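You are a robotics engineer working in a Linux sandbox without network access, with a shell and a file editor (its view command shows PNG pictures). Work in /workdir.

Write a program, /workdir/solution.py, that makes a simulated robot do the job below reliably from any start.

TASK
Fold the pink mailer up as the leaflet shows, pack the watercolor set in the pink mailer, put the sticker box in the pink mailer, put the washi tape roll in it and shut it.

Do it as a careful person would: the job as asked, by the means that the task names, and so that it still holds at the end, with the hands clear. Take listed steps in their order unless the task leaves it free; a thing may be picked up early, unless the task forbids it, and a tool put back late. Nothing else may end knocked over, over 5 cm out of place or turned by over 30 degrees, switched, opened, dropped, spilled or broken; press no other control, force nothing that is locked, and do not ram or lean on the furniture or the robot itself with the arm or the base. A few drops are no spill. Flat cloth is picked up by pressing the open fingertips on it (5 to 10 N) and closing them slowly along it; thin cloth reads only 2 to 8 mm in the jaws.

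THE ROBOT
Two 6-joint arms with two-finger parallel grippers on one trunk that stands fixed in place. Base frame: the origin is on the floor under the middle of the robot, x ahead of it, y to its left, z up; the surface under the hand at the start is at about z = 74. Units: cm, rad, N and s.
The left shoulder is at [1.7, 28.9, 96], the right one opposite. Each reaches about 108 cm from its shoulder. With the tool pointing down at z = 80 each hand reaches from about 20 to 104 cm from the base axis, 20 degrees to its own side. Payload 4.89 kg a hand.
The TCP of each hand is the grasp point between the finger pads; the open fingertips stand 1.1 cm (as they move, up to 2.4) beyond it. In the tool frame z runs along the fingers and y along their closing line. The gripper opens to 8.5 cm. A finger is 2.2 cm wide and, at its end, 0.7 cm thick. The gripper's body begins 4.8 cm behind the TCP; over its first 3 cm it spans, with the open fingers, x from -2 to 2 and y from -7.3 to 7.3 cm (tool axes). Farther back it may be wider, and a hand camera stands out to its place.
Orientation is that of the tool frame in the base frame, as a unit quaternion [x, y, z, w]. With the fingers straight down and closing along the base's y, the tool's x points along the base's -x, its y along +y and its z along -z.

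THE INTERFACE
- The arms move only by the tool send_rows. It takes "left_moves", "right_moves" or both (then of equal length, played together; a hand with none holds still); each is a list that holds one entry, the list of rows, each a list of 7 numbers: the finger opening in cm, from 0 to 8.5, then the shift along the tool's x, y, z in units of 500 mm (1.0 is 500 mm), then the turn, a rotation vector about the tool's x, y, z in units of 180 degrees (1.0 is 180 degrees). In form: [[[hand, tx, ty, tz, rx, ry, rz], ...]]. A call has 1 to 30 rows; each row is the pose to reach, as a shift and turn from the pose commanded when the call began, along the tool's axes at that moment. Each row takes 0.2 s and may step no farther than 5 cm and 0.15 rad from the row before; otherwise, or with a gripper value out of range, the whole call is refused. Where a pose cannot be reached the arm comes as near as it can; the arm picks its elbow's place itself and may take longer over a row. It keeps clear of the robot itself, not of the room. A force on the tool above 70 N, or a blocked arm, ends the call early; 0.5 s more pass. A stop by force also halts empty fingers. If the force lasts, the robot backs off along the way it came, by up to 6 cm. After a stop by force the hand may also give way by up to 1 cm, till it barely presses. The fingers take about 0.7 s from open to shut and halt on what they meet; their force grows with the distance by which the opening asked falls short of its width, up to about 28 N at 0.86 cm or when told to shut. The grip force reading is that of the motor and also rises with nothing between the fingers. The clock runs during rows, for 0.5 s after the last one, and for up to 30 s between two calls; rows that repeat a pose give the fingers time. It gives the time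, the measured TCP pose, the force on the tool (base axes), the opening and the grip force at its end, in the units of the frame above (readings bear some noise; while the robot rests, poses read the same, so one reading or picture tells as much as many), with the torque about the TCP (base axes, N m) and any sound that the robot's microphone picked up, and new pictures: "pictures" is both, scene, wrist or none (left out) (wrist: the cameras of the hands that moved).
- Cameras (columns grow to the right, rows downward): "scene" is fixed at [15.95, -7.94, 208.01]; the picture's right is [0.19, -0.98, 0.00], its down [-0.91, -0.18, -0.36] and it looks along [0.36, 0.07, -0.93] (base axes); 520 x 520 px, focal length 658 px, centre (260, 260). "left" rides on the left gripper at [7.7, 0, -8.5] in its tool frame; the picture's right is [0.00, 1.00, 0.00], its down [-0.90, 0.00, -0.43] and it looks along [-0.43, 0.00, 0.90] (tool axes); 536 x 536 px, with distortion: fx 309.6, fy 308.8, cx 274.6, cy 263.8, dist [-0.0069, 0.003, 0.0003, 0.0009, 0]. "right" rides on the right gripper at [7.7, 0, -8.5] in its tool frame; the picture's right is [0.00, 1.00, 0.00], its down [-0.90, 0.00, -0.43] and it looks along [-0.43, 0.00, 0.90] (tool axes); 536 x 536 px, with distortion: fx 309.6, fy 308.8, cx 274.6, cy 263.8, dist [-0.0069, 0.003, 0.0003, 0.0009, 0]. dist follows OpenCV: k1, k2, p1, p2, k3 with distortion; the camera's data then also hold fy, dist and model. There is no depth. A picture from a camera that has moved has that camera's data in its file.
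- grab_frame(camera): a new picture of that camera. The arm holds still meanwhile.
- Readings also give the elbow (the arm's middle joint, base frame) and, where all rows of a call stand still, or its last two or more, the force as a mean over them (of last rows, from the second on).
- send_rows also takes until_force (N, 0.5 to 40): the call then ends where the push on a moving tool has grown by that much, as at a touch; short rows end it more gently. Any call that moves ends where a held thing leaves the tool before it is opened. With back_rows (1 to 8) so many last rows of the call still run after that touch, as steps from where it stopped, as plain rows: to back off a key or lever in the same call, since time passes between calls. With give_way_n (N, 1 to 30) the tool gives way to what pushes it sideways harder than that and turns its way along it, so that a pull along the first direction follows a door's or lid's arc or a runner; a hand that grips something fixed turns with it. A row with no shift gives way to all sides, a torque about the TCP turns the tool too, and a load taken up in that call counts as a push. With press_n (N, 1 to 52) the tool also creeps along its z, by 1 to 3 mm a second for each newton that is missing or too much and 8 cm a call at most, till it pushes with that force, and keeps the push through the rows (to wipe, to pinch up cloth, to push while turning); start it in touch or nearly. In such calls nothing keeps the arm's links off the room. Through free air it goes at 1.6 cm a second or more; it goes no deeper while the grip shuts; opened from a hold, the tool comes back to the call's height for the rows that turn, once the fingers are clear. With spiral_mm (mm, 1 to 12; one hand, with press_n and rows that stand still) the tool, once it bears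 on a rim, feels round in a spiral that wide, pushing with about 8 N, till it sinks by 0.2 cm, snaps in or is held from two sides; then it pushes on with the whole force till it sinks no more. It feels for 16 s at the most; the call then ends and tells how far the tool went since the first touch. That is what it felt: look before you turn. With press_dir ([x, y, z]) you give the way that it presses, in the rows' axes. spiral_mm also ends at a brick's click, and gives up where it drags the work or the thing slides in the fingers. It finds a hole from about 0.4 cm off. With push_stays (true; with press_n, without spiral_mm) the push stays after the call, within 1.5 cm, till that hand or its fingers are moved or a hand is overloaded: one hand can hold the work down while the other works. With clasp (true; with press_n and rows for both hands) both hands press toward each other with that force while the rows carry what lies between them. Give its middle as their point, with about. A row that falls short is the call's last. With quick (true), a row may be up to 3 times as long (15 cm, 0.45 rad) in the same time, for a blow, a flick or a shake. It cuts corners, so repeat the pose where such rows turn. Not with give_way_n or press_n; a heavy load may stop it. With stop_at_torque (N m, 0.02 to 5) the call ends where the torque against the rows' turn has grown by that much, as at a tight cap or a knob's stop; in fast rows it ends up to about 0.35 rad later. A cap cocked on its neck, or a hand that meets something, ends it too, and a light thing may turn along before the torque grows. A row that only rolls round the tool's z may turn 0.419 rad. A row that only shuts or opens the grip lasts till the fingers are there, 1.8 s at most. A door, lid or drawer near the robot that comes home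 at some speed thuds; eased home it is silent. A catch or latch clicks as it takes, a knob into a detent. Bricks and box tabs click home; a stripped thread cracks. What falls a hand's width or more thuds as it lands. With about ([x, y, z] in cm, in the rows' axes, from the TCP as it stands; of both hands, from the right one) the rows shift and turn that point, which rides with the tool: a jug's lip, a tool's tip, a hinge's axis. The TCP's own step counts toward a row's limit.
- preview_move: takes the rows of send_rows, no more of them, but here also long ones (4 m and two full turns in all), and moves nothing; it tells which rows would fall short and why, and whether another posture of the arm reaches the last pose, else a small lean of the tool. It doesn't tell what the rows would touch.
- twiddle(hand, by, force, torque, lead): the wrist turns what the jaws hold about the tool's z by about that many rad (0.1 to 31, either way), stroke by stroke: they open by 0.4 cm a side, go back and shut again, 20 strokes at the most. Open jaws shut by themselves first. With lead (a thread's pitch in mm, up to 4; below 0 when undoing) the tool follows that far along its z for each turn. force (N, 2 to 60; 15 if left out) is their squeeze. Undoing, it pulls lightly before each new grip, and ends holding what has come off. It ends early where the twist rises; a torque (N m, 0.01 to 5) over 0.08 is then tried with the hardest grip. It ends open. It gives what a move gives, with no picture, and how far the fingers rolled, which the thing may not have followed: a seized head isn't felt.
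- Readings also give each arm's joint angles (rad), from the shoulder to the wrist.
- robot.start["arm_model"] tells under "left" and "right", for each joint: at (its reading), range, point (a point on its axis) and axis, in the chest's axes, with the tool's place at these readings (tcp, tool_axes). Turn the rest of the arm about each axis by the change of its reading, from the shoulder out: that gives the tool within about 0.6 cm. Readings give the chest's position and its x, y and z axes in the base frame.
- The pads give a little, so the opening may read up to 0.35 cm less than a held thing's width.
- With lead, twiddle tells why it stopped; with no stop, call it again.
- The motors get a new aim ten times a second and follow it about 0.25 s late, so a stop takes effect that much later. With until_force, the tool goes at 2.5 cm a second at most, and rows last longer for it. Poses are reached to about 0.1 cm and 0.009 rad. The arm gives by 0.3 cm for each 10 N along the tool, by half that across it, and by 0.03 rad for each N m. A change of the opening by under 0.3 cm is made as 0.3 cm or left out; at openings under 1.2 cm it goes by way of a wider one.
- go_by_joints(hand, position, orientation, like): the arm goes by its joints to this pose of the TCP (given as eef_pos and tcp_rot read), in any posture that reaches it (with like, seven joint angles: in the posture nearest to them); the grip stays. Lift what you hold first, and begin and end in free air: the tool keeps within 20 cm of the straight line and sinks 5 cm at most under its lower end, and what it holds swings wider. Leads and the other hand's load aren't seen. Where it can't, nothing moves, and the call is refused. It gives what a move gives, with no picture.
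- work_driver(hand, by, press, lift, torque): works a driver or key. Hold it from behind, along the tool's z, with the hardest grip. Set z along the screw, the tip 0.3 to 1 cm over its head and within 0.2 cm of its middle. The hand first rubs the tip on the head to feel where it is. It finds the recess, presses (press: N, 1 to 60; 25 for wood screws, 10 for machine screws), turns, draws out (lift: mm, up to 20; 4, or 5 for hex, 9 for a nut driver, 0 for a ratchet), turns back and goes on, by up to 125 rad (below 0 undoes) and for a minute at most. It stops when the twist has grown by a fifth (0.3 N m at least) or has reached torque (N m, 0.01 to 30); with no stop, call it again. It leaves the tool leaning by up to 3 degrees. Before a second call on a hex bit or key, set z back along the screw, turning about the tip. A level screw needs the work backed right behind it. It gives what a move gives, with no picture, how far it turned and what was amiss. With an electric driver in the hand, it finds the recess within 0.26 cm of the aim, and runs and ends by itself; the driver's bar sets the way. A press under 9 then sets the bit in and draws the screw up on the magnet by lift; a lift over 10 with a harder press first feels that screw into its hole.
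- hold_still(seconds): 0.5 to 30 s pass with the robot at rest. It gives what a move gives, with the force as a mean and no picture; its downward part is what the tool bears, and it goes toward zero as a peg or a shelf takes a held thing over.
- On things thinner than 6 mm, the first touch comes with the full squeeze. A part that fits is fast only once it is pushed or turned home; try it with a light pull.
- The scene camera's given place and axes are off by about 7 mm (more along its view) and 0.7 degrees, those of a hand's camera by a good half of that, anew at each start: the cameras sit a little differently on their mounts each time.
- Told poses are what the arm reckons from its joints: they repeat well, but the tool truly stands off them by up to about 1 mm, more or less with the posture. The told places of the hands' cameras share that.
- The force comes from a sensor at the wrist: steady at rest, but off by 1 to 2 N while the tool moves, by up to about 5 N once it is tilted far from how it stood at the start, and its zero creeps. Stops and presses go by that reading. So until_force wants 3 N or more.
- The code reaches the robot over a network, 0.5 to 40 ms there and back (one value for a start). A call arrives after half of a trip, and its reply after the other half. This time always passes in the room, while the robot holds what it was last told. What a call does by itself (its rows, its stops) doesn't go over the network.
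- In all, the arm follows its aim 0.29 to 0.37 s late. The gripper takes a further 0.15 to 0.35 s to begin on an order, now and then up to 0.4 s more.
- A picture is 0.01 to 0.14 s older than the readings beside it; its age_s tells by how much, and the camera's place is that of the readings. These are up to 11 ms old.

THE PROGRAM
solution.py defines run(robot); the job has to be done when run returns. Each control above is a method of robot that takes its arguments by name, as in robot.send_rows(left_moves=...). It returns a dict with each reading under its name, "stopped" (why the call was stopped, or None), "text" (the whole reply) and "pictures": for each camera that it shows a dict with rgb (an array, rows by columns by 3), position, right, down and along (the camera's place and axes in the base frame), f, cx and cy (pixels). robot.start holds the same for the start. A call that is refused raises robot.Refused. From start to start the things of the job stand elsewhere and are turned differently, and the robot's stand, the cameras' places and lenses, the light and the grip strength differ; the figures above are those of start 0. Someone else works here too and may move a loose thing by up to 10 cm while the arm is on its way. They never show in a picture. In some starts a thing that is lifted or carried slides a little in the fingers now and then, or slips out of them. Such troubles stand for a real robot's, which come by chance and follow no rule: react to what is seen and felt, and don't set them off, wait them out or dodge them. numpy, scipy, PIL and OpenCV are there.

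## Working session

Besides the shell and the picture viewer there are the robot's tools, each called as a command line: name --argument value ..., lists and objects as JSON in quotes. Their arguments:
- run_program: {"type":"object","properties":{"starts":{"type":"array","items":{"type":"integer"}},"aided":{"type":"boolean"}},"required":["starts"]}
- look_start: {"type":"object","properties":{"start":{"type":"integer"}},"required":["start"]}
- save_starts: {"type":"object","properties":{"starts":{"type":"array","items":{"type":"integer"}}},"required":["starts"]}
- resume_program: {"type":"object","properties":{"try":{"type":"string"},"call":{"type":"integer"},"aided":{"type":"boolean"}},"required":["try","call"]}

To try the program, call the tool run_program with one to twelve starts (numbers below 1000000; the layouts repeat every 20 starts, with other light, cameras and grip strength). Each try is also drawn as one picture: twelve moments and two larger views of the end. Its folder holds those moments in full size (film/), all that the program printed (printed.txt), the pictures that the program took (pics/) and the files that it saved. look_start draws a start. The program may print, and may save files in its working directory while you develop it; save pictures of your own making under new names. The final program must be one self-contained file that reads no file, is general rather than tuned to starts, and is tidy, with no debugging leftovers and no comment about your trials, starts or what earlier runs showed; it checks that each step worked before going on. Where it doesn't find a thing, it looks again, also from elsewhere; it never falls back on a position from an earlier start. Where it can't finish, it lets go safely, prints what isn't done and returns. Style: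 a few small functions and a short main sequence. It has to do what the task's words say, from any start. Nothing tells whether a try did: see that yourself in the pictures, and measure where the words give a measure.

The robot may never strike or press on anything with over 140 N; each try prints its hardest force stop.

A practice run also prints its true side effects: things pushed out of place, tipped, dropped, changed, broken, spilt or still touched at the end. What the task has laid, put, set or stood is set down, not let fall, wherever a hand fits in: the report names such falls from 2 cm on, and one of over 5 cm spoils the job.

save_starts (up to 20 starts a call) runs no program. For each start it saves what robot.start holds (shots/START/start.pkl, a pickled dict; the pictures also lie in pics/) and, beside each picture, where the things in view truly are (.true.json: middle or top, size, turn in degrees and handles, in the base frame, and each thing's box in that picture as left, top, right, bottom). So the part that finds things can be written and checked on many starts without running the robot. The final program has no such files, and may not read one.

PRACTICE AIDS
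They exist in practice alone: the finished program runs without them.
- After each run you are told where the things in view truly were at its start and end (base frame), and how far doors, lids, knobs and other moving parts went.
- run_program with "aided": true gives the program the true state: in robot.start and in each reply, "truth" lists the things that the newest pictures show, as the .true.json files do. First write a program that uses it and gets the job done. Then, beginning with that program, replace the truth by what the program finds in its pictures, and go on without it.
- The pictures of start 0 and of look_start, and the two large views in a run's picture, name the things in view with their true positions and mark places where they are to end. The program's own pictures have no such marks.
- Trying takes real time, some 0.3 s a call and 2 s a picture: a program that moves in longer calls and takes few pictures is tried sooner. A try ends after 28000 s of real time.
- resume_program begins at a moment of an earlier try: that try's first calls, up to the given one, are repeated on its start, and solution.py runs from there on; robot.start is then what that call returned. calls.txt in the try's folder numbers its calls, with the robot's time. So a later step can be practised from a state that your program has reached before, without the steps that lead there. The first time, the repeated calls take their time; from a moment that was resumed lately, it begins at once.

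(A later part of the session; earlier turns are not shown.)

View /workdir/v/m.png

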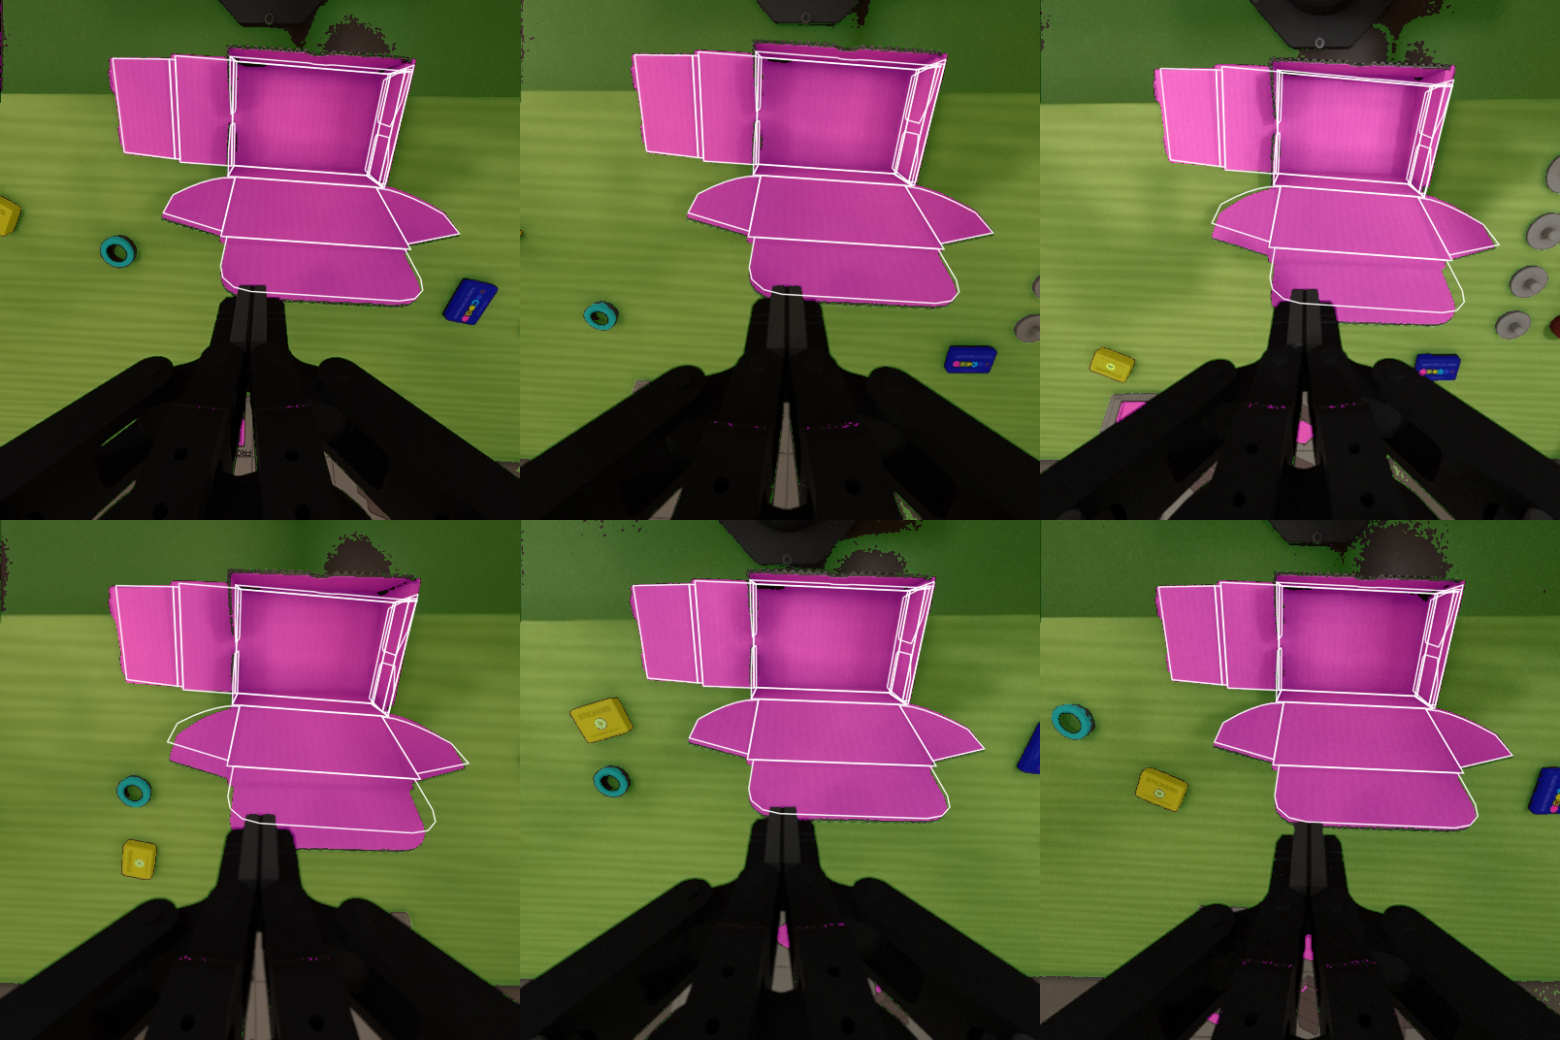

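```bash
cd /workdir; wc -l src/*.py
```

```text
  156 src/a_head.py
  243 src/b_see.py
  134 src/c_hands.py
  142 src/d_job.py
  153 src/e_goods.py
   83 src/f_place.py
  187 src/g_fold.py
  102 src/h_shut.py
 1200 total
```

```bash
cd /workdir; cat src/a_head.py src/b_see.py
```

```text
"""Fold the pink mailer, pack it and shut it.

The flat blank is first slid to the table's front edge, where a finger gets under its panels.
Card springs back, so every crease is bent well past its final angle. The hand cameras are
calibrated on the blank's outline and then find the mailer and the goods anew at every step.

Lengths are in cm, angles in degrees. Moves are written in the frame of the thing worked on:
X to its right, Y to its back, Z up from the table. Side -1 is the left, +1 the right.
"""
import re

import cv2
import numpy as np
from scipy.optimize import least_squares
from scipy.spatial.transform import Rotation

TABLE = 74.0                      # height of the table top
FACING = -90.0                    # yaw of a thing whose back points away from the robot
LEFT, RIGHT = -1, 1
HAND = {LEFT: "left", RIGHT: "right"}
TRIES = 3
X, Y, Z = np.eye(3)


class Trouble(Exception):
    """A move or a look did not go as planned."""


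# ---------------------------------------------------------------- geometry

def vec(*parts):
    return np.array(parts, float)


def unit(v):
    return v / np.linalg.norm(v, axis=-1, keepdims=True)


def sin(angle):
    return np.sin(np.radians(angle))


def cos(angle):
    return np.cos(np.radians(angle))


def wrap(angle, period=360):
    return (angle + period / 2) % period - period / 2


def heading(angle):
    return vec(cos(angle), sin(angle), 0)


def turn(axis, angle):
    return Rotation.from_rotvec(unit(axis) * np.radians(angle)).as_matrix()


def placed(points, pose):
    """Points of a thing's own frame in the base frame."""
    origin = vec(pose["x"], pose["y"], TABLE + pose.get("z", 0))
    return points @ turn(Z, pose["yaw"]).T + origin


def pointing(along, camera):
    """Tool axes with the fingers along one direction and the camera toward another."""
    z = unit(along)
    x = unit(camera - z * (camera @ z))
    return np.c_[x, np.cross(z, x), z]


def leaning(toward, angle, camera):
    """Tool axes with the fingers down and the wrist leant over by an angle."""
    return pointing(-cos(angle) * Z - sin(angle) * toward, camera)


def standoff(axes, normal):
    """Where the middle of the shut fingertips is when their corner touches a face."""
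    return normal * (1.1 * abs(axes[:, 0] @ normal) + 0.7 * abs(axes[:, 1] @ normal))


DOWN = pointing(-Z, -Y)


# ---------------------------------------------------------------- shapes

def mirrored(half):
    return half + [(-x, y) for x, y in reversed(half)]


def cut_pattern():
    """The blank's panels: name -> (parent, way it lies from its crease, crease, outline)."""
    panels = {
        "base": (None, Y, 0, mirrored([(8.83, -5.65), (8.83, 5.65)])),
        "front": ("base", -Y, 5.65, mirrored([(8.5, -5.65), (8.5, -12.1), (1.1, -12.1), (0.6, -11.2)])),
        "back": ("base", Y, 5.65, mirrored([(8.5, 5.65), (8.5, 12.15)])),
        "lid": ("back", Y, 12.15, mirrored([(7.69, 12.15), (7.69, 23.13)])),
        "flap": ("lid", Y, 23.13, mirrored([(7.2, 23.13), (7.2, 26.65), (6.9, 27.8), (6.05, 28.65),
                                           (4.9, 28.95)])),
    }
    ear = [(8.5, 5.9), (13.1, 5.9), (13.5, 6.3), (13.5, 10.4), (11.1, 11.75), (8.5, 11.85)]
    sides = {
        "back ear": ("back", 8.5, ear),
        "front ear": ("front", 8.5, [(x, -y) for x, y in ear]),
        "outer": ("base", 8.83, [(8.83, -5.72), (15.33, -5.72), (15.33, 5.72), (8.83, 5.72)]),
        "top": ("outer", 15.33, [(15.33, -5.35), (16.0, -5.35), (16.0, 5.35), (15.33, 5.35)]),
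        "inner": ("top", 16.0, [(16.0, -5.35), (22.3, -5.0), (22.3, 5.0), (16.0, 5.35)]),
        "wing": ("lid", 7.69, [(7.69, 12.35), (9, 12.6), (10, 13.2), (11, 14.1), (12, 15.3), (13.1, 17),
                               (13.1, 20.3), (7.69, 22.4)]),
    }
    for side in HAND:
        for name, (parent, crease, outline) in sides.items():
            parent = (parent, side) if parent in sides else parent
            panels[name, side] = (parent, side * X, crease, [(side * x, y) for x, y in outline])
    return panels


PANELS = cut_pattern()


def mailer_faces(pose):
    """The mailer's panels in the base frame; the pose holds its place and its creases' angles."""
    frames, faces = {None: (np.eye(3), 0.15 * Z)}, []
    for name, (parent, way, crease, outline) in PANELS.items():
        axes, origin = frames[parent]
        bend = turn(np.cross(way, Z), pose.get(name, 0))
        axes, origin = frames[name] = axes @ bend, origin + axes @ (way - bend @ way) * crease
        faces.append(placed(np.pad(outline, ((0, 0), (0, 1))) @ axes.T + origin, pose))
    return faces


class Good:
    """A thing to pack: its colour, size and place, and how the hand keeps clear of the walls there."""

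    def __init__(self, name, colour, size, place, lean=0, tilt=0):
        self.name, self.colour, self.size, self.place = name, colour, vec(*size), vec(*place)
        self.lean, self.tilt = lean, tilt     # of the wrist, to the front and to the right
        self.round = size[0] == size[1]
        corners = [heading(a) for a in range(0, 360, 20)] if self.round else \
            [vec(1, 1, 0), vec(-1, 1, 0), vec(-1, -1, 0), vec(1, -1, 0)]
        self.foot = np.array(corners) * self.size / 2
        self.radius = np.linalg.norm(self.foot[0])
        self.girth = np.linalg.norm(self.foot - np.roll(self.foot, 1, 0), axis=1).sum()

    def faces(self, pose):
        low = placed(self.foot, pose | dict(yaw=0) if self.round else pose)
        high = low + self.size[2] * Z
        return [high] + [np.array([low[i - 1], low[i], high[i], high[i - 1]]) for i in range(len(low))]


WATERCOLOR = Good("watercolor set", "blue", (7.2, 5.0, 1.7), (0, 3.0), lean=12)
STICKERS = Good("sticker box", "yellow", (6.0, 4.4, 1.6), (0.7, -1.85))
WASHI = Good("washi tape roll", "teal", (4.2, 4.2, 1.6), (-3.5, -1.85), tilt=12)
GOODS = (WATERCOLOR, STICKERS, WASHI)


# ---------------------------------------------------------------- pictures

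def chroma(picture):
    """Log red/green, log blue/green and log green of every pixel."""
    logs = np.log(cv2.GaussianBlur(np.asarray(picture["rgb"], np.float32), (0, 0), 0.8) + 8)
    return np.dstack([logs[..., 0] - logs[..., 1], logs[..., 2] - logs[..., 1], logs[..., 1]])


def wood_colour(picture):
    """The table's chroma as this camera shows it; all colours are judged against it."""
    pixels = chroma(picture).reshape(-1, 3)
    pixels = pixels[(pixels[:, 0] > 0) & (abs(pixels[:, 1] + 0.4) < 0.2) & (pixels[:, 2] > 4.6)]
    for spread in (0.1, 0.06):
        pixels = pixels[np.linalg.norm((pixels - np.median(pixels, axis=0))[:, :2], axis=1) < spread]
    return np.median(pixels, axis=0)


def sample(image, spots):
    """An image's values at pixel positions; zero outside it."""
    col, row = np.moveaxis(np.round(np.clip(spots, -1, len(image))).astype(int) + 1, -1, 0)
    return np.pad(image, 1)[row, col]


def grown(mask, radius):
    size = 2 * int(round(radius)) + 1
    return cv2.dilate(mask.astype(np.uint8), cv2.getStructuringElement(cv2.MORPH_ELLIPSE, (size, size))) > 0


def joined(mask, seeds):
    """The parts of a mask that hang together with some seeds."""
    labels = cv2.connectedComponents(mask.astype(np.uint8))[1]
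    return np.isin(labels, labels[seeds & mask])


class Camera:
    """What is learnt about one camera: its colour cast and how it sits off its told place."""

    def __init__(self, picture):
        self.wood = wood_colour(picture)
        self.error = np.zeros(6)              # shift in cm and turn in degrees, in its own axes


class View:
    """One picture, sorted into colours, with its geometry."""

    def __init__(self, camera, picture, fingers=()):
        self.camera, self.picture, self.fingers = camera, picture, fingers
        red, blue, self.light = np.moveaxis(chroma(picture) - camera.wood, -1, 0)
        rgb = np.asarray(picture["rgb"])
        glare = rgb[..., 0] > 245
        yellow = (blue + 0.7 * red < -0.24) & (red > -0.33)
        wood = ((abs(red + blue) < 0.1) | glare) & (abs(blue) < 0.15) & (self.light > -0.9) & ~yellow
        dull = (abs(red + blue - 0.07) < 0.2) & (red > -0.1) & (abs(blue) < 0.22) & (self.light > -1.25)
        pink = (red + blue > 0.3) & (red > 0) & (abs(blue - 0.42) < 0.24) & (self.light > -1.7)
        pink |= glare & (rgb[..., 1] < 240) & (blue > 0.25) & (red + blue > 0.2)
        self.pure = {"yellow": yellow, "blue": (blue - red > 0.8) & (blue > 0.38) & (self.light < -0.25),
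                     "teal": (red < -0.33) & (blue > -0.05) & (blue < 0.05 - 0.5 * red)}
        shine = {"yellow": rgb[..., 1] > 240, "blue": (blue - red > 0.5) & (red < -0.15) & (self.light > -1.2),
                 "teal": (red < -0.25) & (abs(blue - 0.15) < 0.15) & (self.light > 0)}
        self.masks = {colour: joined(mask | shine[colour], ~grown(~mask, 1)) for colour, mask in self.pure.items()}
        self.masks |= {"pink": pink, "wood": wood, "ground": wood | dull, "known": wood | dull | pink}

    def frame(self):
        axes = np.array([self.picture[key] for key in ("right", "down", "along")]).T
        shift, twist = self.camera.error[:3], np.radians(self.camera.error[3:])
        return axes @ Rotation.from_rotvec(twist).as_matrix(), self.picture["position"] + axes @ shift

    def project(self, points):
        axes, origin = self.frame()
        x, y, z = np.moveaxis((points - origin) @ axes, -1, 0)
        x, y = np.clip([x, y] / np.maximum(z, 1), -2, 2)
        pic, r = self.picture, x * x + y * y
        k1, k2, p1, p2, k3 = pic.get("dist", np.zeros(5))
        k = 1 + k1 * r + k2 * r ** 2 + k3 * r ** 3
        x, y = x * k + 2 * p1 * x * y + p2 * (r + 2 * x * x), y * k + 2 * p2 * x * y + p1 * (r + 2 * y * y)
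        return np.stack([pic["cx"] + pic["f"] * x, pic["cy"] + pic.get("fy", pic["f"]) * y], -1)

    def scale(self, points):
        """Pixels per cm at these points."""
        axes, origin = self.frame()
        return self.picture["f"] / np.maximum((points - origin) @ axes[:, 2], 1)

    def draw(self, faces):
        drawn = np.zeros(self.light.shape, np.uint8)
        for face in faces:
            cv2.fillPoly(drawn, [np.round(self.project(face) * 16).astype(np.int32)], 1, shift=4)
        return drawn > 0

    def map(self, mask, height=0.0):
        """A mask of this view laid on the table's map."""
        return sample(mask, self.project(MAP + height * Z))


CELL = 0.5                        # the table's map: base-frame points, rows along x
MAP = np.stack(np.meshgrid(np.arange(10, 115, CELL), np.arange(-70, 70, CELL), TABLE, indexing="ij"), -1)[:, :, 0]


def mapped(faces):
    """The map cells under some faces."""
    drawn = np.zeros(MAP.shape[:2], np.uint8)
    for face in faces:
        cv2.fillPoly(drawn, [np.round((face - MAP[0, 0])[:, 1::-1] / CELL).astype(np.int32)], 1)
    return drawn > 0


def edge_weights(faces):
    """Matrices that make points all along the faces' edges, and the edges' directions, of the corners."""
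    corners = np.eye(sum(map(len, faces)))
    points, directions, first = [], [], 0
    for face in faces:
        for i in range(len(face)):
            a, b = corners[first + i], corners[first + (i + 1) % len(face)]
            length = np.linalg.norm(face[i] - face[(i + 1) % len(face)])
            count = int(length / 0.4) + 1
            points += [a + (b - a) * (k + 0.5) / count for k in range(count)]
            directions += [(b - a) / length] * count
        first += len(face)
    return np.array(points), np.array(directions)


def match_outline(view, colour, faces, points, directions, reach):
    """Pair the points on the faces' outline with the nearest border of a colour, across the outline."""
    spots = view.project(points)
    normals = unit(view.project(points + 0.1 * directions) - spots + 1e-9)[:, ::-1] * (1, -1)
    drawn = view.draw(faces)
    ahead, behind = sample(drawn, spots + 2 * normals), sample(drawn, spots - 2 * normals)
    normals[ahead] *= -1
    scale = view.scale(points)
    steps = np.arange(-60, 61)
    line = spots[:, None] + steps[:, None] * normals[:, None]
    inside, known = sample(view.masks[colour], line), sample(view.masks["known"], line)
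    border = inside & np.roll(inside, 2, 1) & ~np.roll(inside, -1, 1) & np.roll(known & ~inside, -6, 1)
    distance = np.where(border, abs(steps + 0.5), np.inf)
    found = np.flatnonzero((ahead != behind) & (distance.min(1) < np.minimum(reach * scale, 50)))
    return found, line[found, distance[found].argmin(1)] + normals[found] / 2, normals[found], scale[found]


def fit(views, colour, shape, pose, free=(), calibrate=False):
    """Fit a shape's outline to a colour; gives the pose and the length of outline that agrees."""
    pose, keys = dict(pose), ["x", "y", "yaw", *free]
    cameras = list({view.camera: None for view in views}) if calibrate else []
    on_edges, along_edges = edge_weights(shape(pose))
    guess = np.r_[[pose.get(key, 0) for key in keys], 0]
    doubt = np.r_[5, 5, [20] * (len(keys) - 2), 0.7, [0.5] * 6 * len(cameras)]
    values = np.concatenate([guess] + [camera.error for camera in cameras])
    guess = np.r_[guess, np.zeros(6 * len(cameras))]

    def gaps(values):
        pose.update(zip(keys, values))
        for camera, error in zip(cameras, values[len(keys) + 1:].reshape(-1, 6)):
            camera.error = error
        points, bleed = on_edges @ np.vstack(shape(pose)), values[len(keys)]
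        return np.concatenate([(np.sum((view.project(points[found]) - spots) * normals, 1) + bleed) / scale
                               for view, (found, spots, normals, scale) in zip(views, matches)])

    for reach in (3.0, 2.0, 1.0, 0.6, 0.4):
        faces = shape(pose)
        corners = np.vstack(faces)
        matches = [match_outline(view, colour, faces, on_edges @ corners, along_edges @ corners, reach)
                   for view in views]
        values = least_squares(lambda v: np.r_[gaps(v), 0.15 * (v - guess) / doubt], values,
                               loss="soft_l1", f_scale=reach / 6, x_scale=doubt, max_nfev=8).x
        agreeing = 0.4 * np.sum(abs(gaps(values)) < 0.2)
    return pose, agreeing


def mismatch(view, pose):
    """The area in which the mailer shows where its model does not, or the ground where it does."""
    drawn = view.draw(mailer_faces(pose))
    scale = view.scale(placed(np.zeros(3), pose))
    wrong = joined(view.masks["pink"], drawn) & ~grown(drawn, 0.3 * scale)
    wrong |= view.masks["ground"] & ~grown(~drawn, 0.3 * scale)
    return np.sum(grown(~grown(~wrong | view.draw(view.fingers), 1), 1)) / scale ** 2


def fit_mailer(view, pose, creases):
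    """Fit the mailer's place and some creases' angles, which may be far from those expected."""
    pose = fit([view], "pink", mailer_faces, pose)[0]
    for crease in creases:
        angles = pose[crease] % 10 + np.arange(-30, 111, 10)
        costs = [mismatch(view, pose | {crease: angle}) + abs(angle - pose[crease]) / 20 for angle in angles]
        pose[crease] = angles[np.argmin(costs)]
    return fit([view], "pink", mailer_faces, pose, creases)


def search_mailer(views, pose, yaws):
    """The mailer's rough place anywhere on the table, given how it is folded."""
    votes = sum(view.map(view.masks["pink"]) * 1.0 - view.map(view.masks["ground"]) for view in views)
    votes = np.pad(np.clip(votes, -1, 1).astype(np.float32), 64)
    middle = MAP[64, 64]
    best, found = -np.inf, None
    for yaw in yaws:
        faces = mailer_faces(pose | dict(x=middle[0], y=middle[1], yaw=yaw))
        shadows = [middle + (face - middle) * 40 / (40 + TABLE - face[:, 2:]) for face in faces]
        body = mapped(shadows)[:129, :129]
        pattern = (1.5 * body - 0.5 * grown(body, 5)).astype(np.float32)
        scores = cv2.matchTemplate(votes, pattern, cv2.TM_CCORR)
        if scores.max() > best:
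            x, y, _ = MAP[np.unravel_index(scores.argmax(), scores.shape)]
            best, found = scores.max(), pose | dict(x=x, y=y, yaw=yaw)
    return found


def patches(view, good, height):
    """Rough poses of the patches that have about a good's colour and size."""
    boxes = set()
    for masks in (view.pure, view.masks):
        mask = grown(view.map(masks[good.colour], height + good.size[2]), 1).astype(np.uint8)
        boxes |= set(map(cv2.minAreaRect, cv2.findContours(mask, cv2.RETR_EXTERNAL, cv2.CHAIN_APPROX_NONE)[0]))
    for (col, row), sides, angle in boxes:
        x, y = MAP[0, 0, :2] + CELL * vec(row, col)
        if np.abs(np.log(CELL * (np.sort(sides)[::-1] + 0.1) / good.size[:2])).max() < 0.45:
            yaw = FACING if good.round else 90 * (sides[0] > sides[1]) - angle
            yield dict(x=x, y=y, z=height, yaw=yaw)


def find_good(views, good, height=0):
    """A good's pose from the view that shows its outline best, or None."""
    best, found = 0.7 * good.girth, None
    for view in views:
        for guess in patches(view, good, height):
            pose, agreeing = fit([view], good.colour, good.faces, guess)
            if agreeing > best:
                best, found = agreeing, pose | dict(yaw=FACING + wrap(pose["yaw"] - FACING, 180) * (not good.round))
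    return found


def table_edge(views, middle):
    """The x of the table's front edge: the sharpest step from dark floor to light wood."""
    xs = np.arange(25, 70, 0.05)
    strip = np.stack(np.meshgrid(xs, middle + np.arange(-30, 30, 0.5), TABLE), -1)[:, :, 0]
    rise = np.zeros(len(xs))
    for view in views:
        spots = view.project(strip)
        light, ground = sample(view.light, spots), sample(view.masks["ground"], spots)
        step = (np.roll(light, -4, 1) - np.roll(light, 4, 1)) * np.roll(ground, -8, 1) * np.roll(ground, 8, 1)
        rise += step.sum(0) * (xs < view.frame()[1][0])
    if rise.max() < 10:
        raise Trouble("the table's edge is not in view")
    peak = (abs(xs - xs[rise.argmax()]) < 0.5) & (rise > rise.max() / 2)
    return np.average(xs[peak], weights=rise[peak])
```

```bash
cd /workdir; cat src/c_hands.py src/d_job.py src/e_goods.py
```

```text
# ---------------------------------------------------------------- hands

REACH = 88                        # level distance from the shoulder, for fingers that point down


def overhang(opening):
    """How far the fingertips stand beyond the TCP."""
    return np.interp(opening, [0, 2, 4, 6, 7.5, 8.5], [2.4, 2.35, 2.2, 1.85, 1.45, 1.1])


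class Hand:
    """One gripper, led by its fingertips in a thing's frame, with X toward the hand's own side.

    A waypoint is any of a frame (a pose), a place, tool axes and an opening, alone or in a
    tuple; what it leaves out stays. A new frame alone thus carries the hand along with it.
    """

    def __init__(self, robot, side):
        self.robot, self.side, self.name = robot, side, HAND[side]
        self.shoulder = vec(*robot.start["arm_model"][self.name]["point"][0])
        self.reply, self.frame = robot.start, dict(x=0, y=0, yaw=FACING)
        self.opening, self.load, self.clicks = 8.5, None, 0
        self.feel()

    def feel(self):
        """Take the measured pose as the commanded one."""
        self.tcp = vec(*self.reply[self.name + "_eef_pos"])
        self.axes = Rotation.from_quat(self.reply[self.name + "_tcp_rot"]).as_matrix()

    def basis(self, frame):
        return turn(Z, frame["yaw"]) * (self.side, 1, 1), placed(np.zeros(3), frame)

    def pose(self):
        """The fingertips' place and the tool's axes in the present frame."""
        basis, origin = self.basis(self.frame)
        tip = self.tcp + self.axes[:, 2] * overhang(self.opening)
        return (tip - origin) @ basis, basis.T @ self.axes * (1, self.side, 1)

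    def by(self, shift):
        return self.pose()[0] + shift

    def fingers(self):
        """The face that the fingers turn to the hand's camera."""
        half, end = self.opening / 2 + 1.4, overhang(self.opening) + 0.3
        return self.tcp + vec([1.1, -half, -4], [1.1, -half, end], [1.1, half, end], [1.1, half, -4]) @ self.axes.T

    def excess(self, frame, place):
        """The level way from a place back toward the shoulder, and how far it is beyond easy reach."""
        basis, origin = self.basis(frame)
        back = ((self.shoulder - origin) @ basis - place) * (1, 1, 0)
        return unit(back), max(np.linalg.norm(back) - np.interp(place[2], [8, 30], [REACH, REACH - 6]), 0)

    def targets(self, waypoints):
        """Waypoints as fingertips, tool axes and opening in the base frame, each with its frame."""
        parts = {"frame": self.frame, 0: self.opening, 1: self.pose()[0], 2: self.pose()[1]}
        for waypoint in waypoints:
            for part in waypoint if isinstance(waypoint, tuple) else [waypoint]:
                parts["frame" if isinstance(part, dict) else np.ndim(part)] = part
            basis, origin = self.basis(parts["frame"])
            yield origin + basis @ parts[1], basis @ parts[2] * (1, self.side, 1), parts[0], parts["frame"]

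    def row(self, tcp, axes, opening):
        twist = Rotation.from_matrix(self.axes.T @ axes).as_rotvec() / np.pi
        return np.r_[opening, (tcp - self.tcp) @ self.axes / 50, twist].tolist()

    def go(self, *waypoints, **options):
        return move({self: waypoints}, **options)

    def grip(self, opening):
        """Move the fingers alone."""
        self.go((self.by(self.pose()[1][:, 2] * (overhang(opening) - overhang(self.opening))), opening))

    def press(self, force, opening=None):
        """Press down, and keep pressing until the next move."""
        still = [() if opening is None else opening] * 6
        self.go(*still, press_n=force, press_dir=(-self.axes[2]).tolist(), push_stays=True)


def plan_rows(hands, targets, step):
    """Even rows through the targets, as (number of the target, one TCP pose for each hand)."""
    starts = [(hand.tcp + hand.axes[:, 2] * overhang(hand.opening), hand.axes, hand.opening) for hand in hands]
    for number, ends in enumerate(targets):
        legs = [(a, b, Rotation.from_matrix(a[1].T @ b[1]).as_rotvec()) for a, b in zip(starts, ends)]
        count = max(max(np.linalg.norm(b[0] - a[0]) / step, np.linalg.norm(twist) / 0.14) for a, b, twist in legs)
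        for share in np.linspace(0, 1, int(count) + 2)[1:]:
            poses = []
            for a, b, twist in legs:
                axes = a[1] @ Rotation.from_rotvec(share * twist).as_matrix()
                beyond = overhang(a[2]) + share * (overhang(b[2]) - overhang(a[2]))
                poses.append((a[0] + share * (b[0] - a[0]) - beyond * axes[:, 2], axes, b[2]))
            yield number, poses
        starts = ends


def send(hands, rows, options):
    """Send one call's rows; gives the reason for a stop, if any, and how many rows were done."""
    moves = {hand.name + "_moves": [[hand.row(*poses[i]) for poses in rows]] for i, hand in enumerate(hands)}
    reply = hands[0].robot.send_rows(**moves, **options)
    stop, short = reply["stopped"] or "", "out of reach" in reply["text"]
    last = re.search(r"row (\d+)", stop)
    last = min(int(last[1]), len(rows)) if last else len(rows)
    hands[0].clicks += str(reply.get("heard")).count("click")
    for hand, pose in zip(hands, rows[last - 1]):
        hand.reply, (hand.tcp, hand.axes, hand.opening) = reply, pose
        if stop or short or "press_n" in options:
            hand.feel()
        if short and np.linalg.norm(hand.tcp - pose[0]) > 1.5:
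            stop = f"a pose is out of the {hand.name} hand's reach"
    return stop, last - bool(stop)


def move(plans, step=3.6, settle=False, **options):
    """Lead hands through their waypoints together; gives whether a guarded move met something."""
    hands = list(plans)
    count = max(map(len, plans.values())) + 2 * settle
    targets = list(zip(*[hand.targets([*plans[hand], *[()] * count][:count]) for hand in hands]))
    for hand, target in zip(hands, targets[-1]):
        hand.frame = target[3]
    while targets:
        rows = list(plan_rows(hands, targets, step))
        stop, done = send(hands, [poses for _, poses in rows[:30]], options)
        if "as much as was asked" in stop:
            return True
        if "held thing" in stop and hands[0].load:
            good, hands[0].load = hands[0].load, None
            raise Trouble(f"the {good.name} slipped from the fingers")
        if stop and "held thing" not in stop:
            raise Trouble(stop)
        targets = targets[rows[done][0]:] if done < len(rows) else []
    if settle:
        for hand in hands:
            hand.feel()
    return False

# ---------------------------------------------------------------- looking

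REST = vec(25, 0, 24)             # beside the mailer and above all else
LOOKOUT = vec(5, 7, 29)           # puts the hand's camera over the mailer's base
MIDDLE = vec(0, 6, 0)             # of the flat blank


def squared(pose):
    """A frame at a pose's place, with its back pointing away from the robot."""
    return dict(x=pose["x"], y=pose["y"], yaw=FACING)


def shifted(pose, x, y, z=0):
    """A frame at a place given in a pose's own frame."""
    spot = placed(vec(x, y, 0), pose)
    return dict(x=spot[0], y=spot[1], z=z, yaw=pose["yaw"])


def offset(pose, frame):
    """A pose's place in another frame."""
    return (placed(np.zeros(3), pose) - placed(np.zeros(3), frame)) @ turn(Z, frame["yaw"])


class Job:
    """The hands, the cameras, and what they have told about the table and the things on it."""

    def __init__(self, robot):
        self.robot = robot
        self.hands = {side: Hand(robot, side) for side in HAND}
        self.cameras = {name: Camera(picture) for name, picture in robot.start["pictures"].items()}
        self.mailer = None                    # its place and its creases' angles
        self.goods = {}                       # good -> pose
        self.edge = None                      # x of the table's front edge
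        self.bare = np.zeros(MAP.shape[:2], bool)

    def view(self, hand=None):
        """A new picture from a hand's camera, or from the one over the scene."""
        name = hand.name if hand else "scene"
        picture = self.robot.grab_frame(camera=name)["pictures"][name]
        return View(self.cameras[name], picture, [hand.fingers()] if hand else [])

    def look(self, hand, frame, place, axes=DOWN, opening=0):
        """A picture from a hand's camera, taken as near to a place as the hand gets."""
        back, excess = hand.excess(frame, place)
        hand.go((frame, place + excess * back, axes, opening), settle=True)
        return self.view(hand)

    def rest(self, *hands):
        """Bring hands to their places beside the mailer, and let them work in its frame from there."""
        frame, plans = squared(self.mailer), {}
        for hand in hands or self.hands.values():
            back, excess = hand.excess(frame, REST)
            plans[hand] = [(frame, REST + excess * back, DOWN, 0)]
        move(plans, settle=True)
        for hand in self.hands.values():
            hand.frame = self.mailer


def survey(job):
    """Look over the table from several sides; this also calibrates the cameras on the blank."""
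    views = [View(job.cameras[name], picture) for name, picture in job.robot.start["pictures"].items()]
    job.mailer = job.mailer or search_mailer(views, {}, range(-180, 180, 5))
    frame, views = squared(shifted(job.mailer, *MIDDLE)), []
    job.rest()
    for hand in job.hands.values():
        views.append(job.look(hand, frame, vec(28, -2, 30)))
        views.append(job.look(hand, frame, vec(8, -6, 22), pointing(-Z, heading(-10))))
        views.append(job.look(hand, frame, vec(0, -6, 24), pointing(-Z, heading(190))))
        job.rest(hand)
    views.append(job.view())
    job.mailer = search_mailer(views, {}, range(-180, 180, 5))
    job.mailer, agreeing = fit(views, "pink", mailer_faces, job.mailer, calibrate=True)
    if agreeing < 300 or max(mismatch(view, job.mailer) for view in views) > 25:
        job.mailer = search_mailer(views[-2:], {}, range(-180, 180, 5))
        raise Trouble("the flat mailer is not clearly seen")
    job.edge = table_edge(views, frame["y"])
    for view in views:
        job.bare |= view.map(view.masks["wood"] | view.masks["pink"])
    for good in GOODS:
        job.goods[good] = find_good(views, good) or search_table(job, good)
        job.bare |= grown(mapped(good.faces(job.goods[good])), 2 / CELL)


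def search_table(job, good):
    """Look all over the table for a good."""
    job.rest()
    pose = find_good([job.view()], good)
    for place in (vec(28, 8, 30), LOOKOUT, vec(45, 8, 30), vec(28, 25, 30)):
        for hand in job.hands.values():
            if not pose:
                pose = find_good([job.look(hand, squared(job.mailer), place)], good)
                job.rest(hand)
    if not pose:
        raise Trouble(f"the {good.name} is not to be found")
    return pose


def see_mailer(job, *creases):
    """Find the mailer anew from above, with the angles of some of its creases; gives the view."""
    for side in (RIGHT, LEFT, RIGHT):
        view = job.look(job.hands[side], squared(job.mailer), LOOKOUT)
        pose, agreeing = fit_mailer(view, job.mailer, creases)
        seen = agreeing > 30 and mismatch(view, pose) < 15
        job.mailer = pose if seen else search_mailer([view], job.mailer, pose["yaw"] + np.arange(-60, 61, 5))
        job.rest(job.hands[side])
        if seen:
            return view
    raise Trouble("the mailer is not clearly seen")


def back_off(job):
    """Set down what is held, let go of the mailer and draw the hands back."""
    for hand in job.hands.values():
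        if hand.load:
            set_down(hand, hand.tcp[2] - TABLE - 2)
        hand.feel()
        hand.grip(max(hand.opening, 3) if hand.opening else 0)
        hand.go(hand.by(-6 * hand.pose()[1][:, 2]), settle=True)
        hand.go(hand.by(max(REST[2] - hand.pose()[0][2], 0) * Z))
    job.rest()


def attempt(job, step, *details):
    """Do a step, and back off after trouble; gives whether it went well."""
    try:
        step(job, *details)
    except Trouble as trouble:
        print("trouble:", trouble)
        back_off(job)
        return False
    return True


def persist(job, step, *details):
    """Do a step; after trouble, look and do it again."""
    for _ in range(TRIES):
        if attempt(job, step, *details):
            return
        if job.goods:
            see_mailer(job)
    raise Trouble("a step kept failing")

# ---------------------------------------------------------------- handling the goods

FLOOR = 0.25                      # height of the mailer's floor
HOVER, OVER_GOODS, OVER_RIM = 0.8, 2.3, 8.0                   # heights at which a good is carried


def hand_for(job, good):
    return job.hands[LEFT if job.goods[good]["y"] > job.mailer["y"] else RIGHT]


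def pick(job, hand, good):
    """Close in on a good, looking again on the way, and lift it by its ends."""
    axes, width = leaning(-Y, good.lean, -Y), good.size[0]
    opening = min(width + 2, 8.5)
    hand.go((squared(job.goods[good]), vec(0, 0, REST[2]), DOWN, opening))
    for height in (16, 6, 6, 6):
        aim = job.goods[good]
        pose = find_good([job.look(hand, aim, vec(0, -1, height), axes, opening)], good) or \
            find_good([job.look(hand, aim, vec(3, 1, 20), axes, opening)], good)
        if not pose:
            job.goods[good] = search_table(job, good)
            raise Trouble(f"the {good.name} was not where it had been")
        job.goods[good] = pose | dict(yaw=aim["yaw"] + wrap(pose["yaw"] - aim["yaw"], 180))
        if height < 10 and np.linalg.norm(offset(pose, aim)) < 1:
            break
    depth = 0.35 + standoff(axes, Z)[2] + overhang(width) - overhang(opening)
    hand.go((job.goods[good], vec(0, 0, 3)))
    if hand.go(vec(0, 0, depth), step=0.5, until_force=5):
        raise Trouble(f"the fingers met something beside the {good.name}")
    hand.grip(width - 0.35)
    hand.load = good
    hand.go(hand.frame | dict(z=OVER_GOODS), step=1.5)
    check_load(job, hand)


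def check_load(job, hand):
    """See how the good sits in the fingers, and lead it by that from now on; gives the view."""
    hand.go((), settle=True)
    view, good = job.view(hand), hand.load
    pose, agreeing = fit([view], good.colour, good.faces, hand.frame)
    if agreeing < 0.3 * good.girth or np.linalg.norm(offset(pose, hand.frame)) > 1.8:
        hand.load = None
        raise Trouble(f"the {good.name} is not in the hand")
    hand.frame = pose
    return view


def set_down(hand, height):
    """Lower the held good by about a height, until it stands, and let go."""
    if height <= HOVER or not hand.go(hand.by((HOVER - height) * Z), step=0.5, until_force=4):
        hand.go(hand.by(-2 * HOVER * Z), step=0.15, until_force=3)
    good, hand.load = hand.load, None
    hand.grip(good.size[0] + 0.45)
    hand.go(hand.by(-9 * hand.pose()[1][:, 2]), settle=True)


def cruising_height(job, good, start, end):
    """Low over bare table, higher where something else may be in the way."""
    lane = mapped([placed(np.zeros(3), start) + np.outer([0, 1], offset(end, start | dict(yaw=0)))])
    blocked = grown(lane, good.radius / CELL) & ~job.bare & (MAP[..., 0] > job.edge + 1)
    return OVER_RIM if blocked.sum() * CELL ** 2 > 2 else OVER_GOODS


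def carry(job, hand, end):
    """Take the held good across the table to above a place."""
    height = cruising_height(job, hand.load, hand.frame, end)
    hand.go(hand.frame | dict(z=height), end | dict(z=height), step=2.5)


def parking_spot(job, good, area):
    """The bare spot nearest to a good that is outside an area and in its hand's reach, or None."""
    others = [face for other in GOODS if other is not good for face in other.faces(job.goods[other])]
    taken = grown(area, (good.radius + 1) / CELL) | \
        grown(~job.bare | mapped(others) | (MAP[..., 0] < job.edge), (good.size[0] / 2 + 3.8) / CELL)
    hand = hand_for(job, good)
    own_side = hand.side * (job.mailer["y"] - MAP[..., 1]) > 10
    spots = MAP[~taken & own_side & (np.linalg.norm((MAP - hand.shoulder)[..., :2], axis=-1) < REACH)]
    if len(spots):
        x, y, _ = spots[np.linalg.norm(spots - placed(np.zeros(3), job.goods[good]), axis=1).argmin()]
        return dict(x=x, y=y, z=0, yaw=FACING)


def park(job, good, area):
    """Move a good out of an area."""
    hand, spot = hand_for(job, good), parking_spot(job, good, area)
    if not spot:
        raise Trouble(f"there is no room for the {good.name}")
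    pick(job, hand, good)
    carry(job, hand, spot)
    job.goods[good] = spot
    set_down(hand, hand.frame["z"])
    hand.go(hand.by(14 * Z))
    job.rest(hand)


def bring(job, hand, place):
    """Carry the held good to the mailer's side, and over the wall to above a place in it."""
    x, y, _ = offset(hand.frame, job.mailer)
    if abs(x) < 22:
        carry(job, hand, shifted(job.mailer, 22 * hand.side, y) | dict(yaw=hand.frame["yaw"]))
    carry(job, hand, shifted(job.mailer, 22 * hand.side, -1))
    beside = shifted(job.mailer, (10.5 + hand.load.radius) * hand.side, -1, OVER_GOODS)
    hand.go(beside, beside | dict(z=OVER_RIM), shifted(job.mailer, *place, OVER_RIM), step=2.5)


def put_in(job, hand, good):
    """Lower a good into the mailer, move it back to leave the front free for the flap, and set it down."""
    entry = good.place - (0, 0.7)
    pick(job, hand, good)
    bring(job, hand, entry)
    view = check_load(job, hand)
    job.mailer = fit([view], "pink", mailer_faces, job.mailer)[0]
    tilted = turn(Y, good.tilt * hand.side) @ hand.pose()[1]
    way_in = (shifted(job.mailer, *entry, OVER_RIM), tilted), shifted(job.mailer, *entry, FLOOR + HOVER)
    if mismatch(view, job.mailer) < 15 and not hand.go(*way_in, step=0.5, until_force=5):
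        hand.go(shifted(job.mailer, *good.place, FLOOR + HOVER), step=0.5)
    elif hand.tcp[2] > TABLE + 6:
        hand.go(hand.by(3 * Z), hand.by(24 * X + 3 * Z))
        raise Trouble("the way into the mailer is not as it was seen")
    set_down(hand, HOVER)
    hand.go((job.mailer, vec(18, -3, 20), DOWN))


def push_aside(job, good):
    """Push a good in the mailer to the right, to make room for the next."""
    hand, y = job.hands[RIGHT], good.place[1]
    hand.go(vec(-4, y, 11), vec(-4, y, 4))
    if not hand.go(vec(-4, y, FLOOR + 0.4), step=0.5, until_force=5):
        hand.go(vec(-0.6, y, FLOOR + 0.4), step=0.7)
    hand.go(hand.by(1.5 * Z - 0.3 * X), hand.by(10 * Z), vec(18, -3, 20))
    job.rest(hand)


def shows_inside(view, mailer, good):
    """Whether a good's colour shows within the mailer's rim."""
    rim = placed(np.pad(mirrored([(8, -5.5), (8, 5.5)]), ((0, 0), (0, 1))), mailer | dict(z=6.5))
    return np.sum(view.draw([rim]) & view.pure[good.colour]) / view.scale(rim - 4.5 * Z).mean() ** 2 > 2.5


def pack(job, good):
    """Put a good into the mailer until it is seen to lie there."""
    for _ in range(2 * TRIES):
        hand = hand_for(job, good)
        attempt(job, put_in, hand, good)
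        job.rest(hand)
        view = see_mailer(job, "lid")
        if shows_inside(view, job.mailer, good):
            if good is STICKERS:
                persist(job, push_aside, good)
            return
        job.goods[good] = find_good([view], good) or search_table(job, good)
    raise Trouble(f"the {good.name} does not get into the mailer")
```

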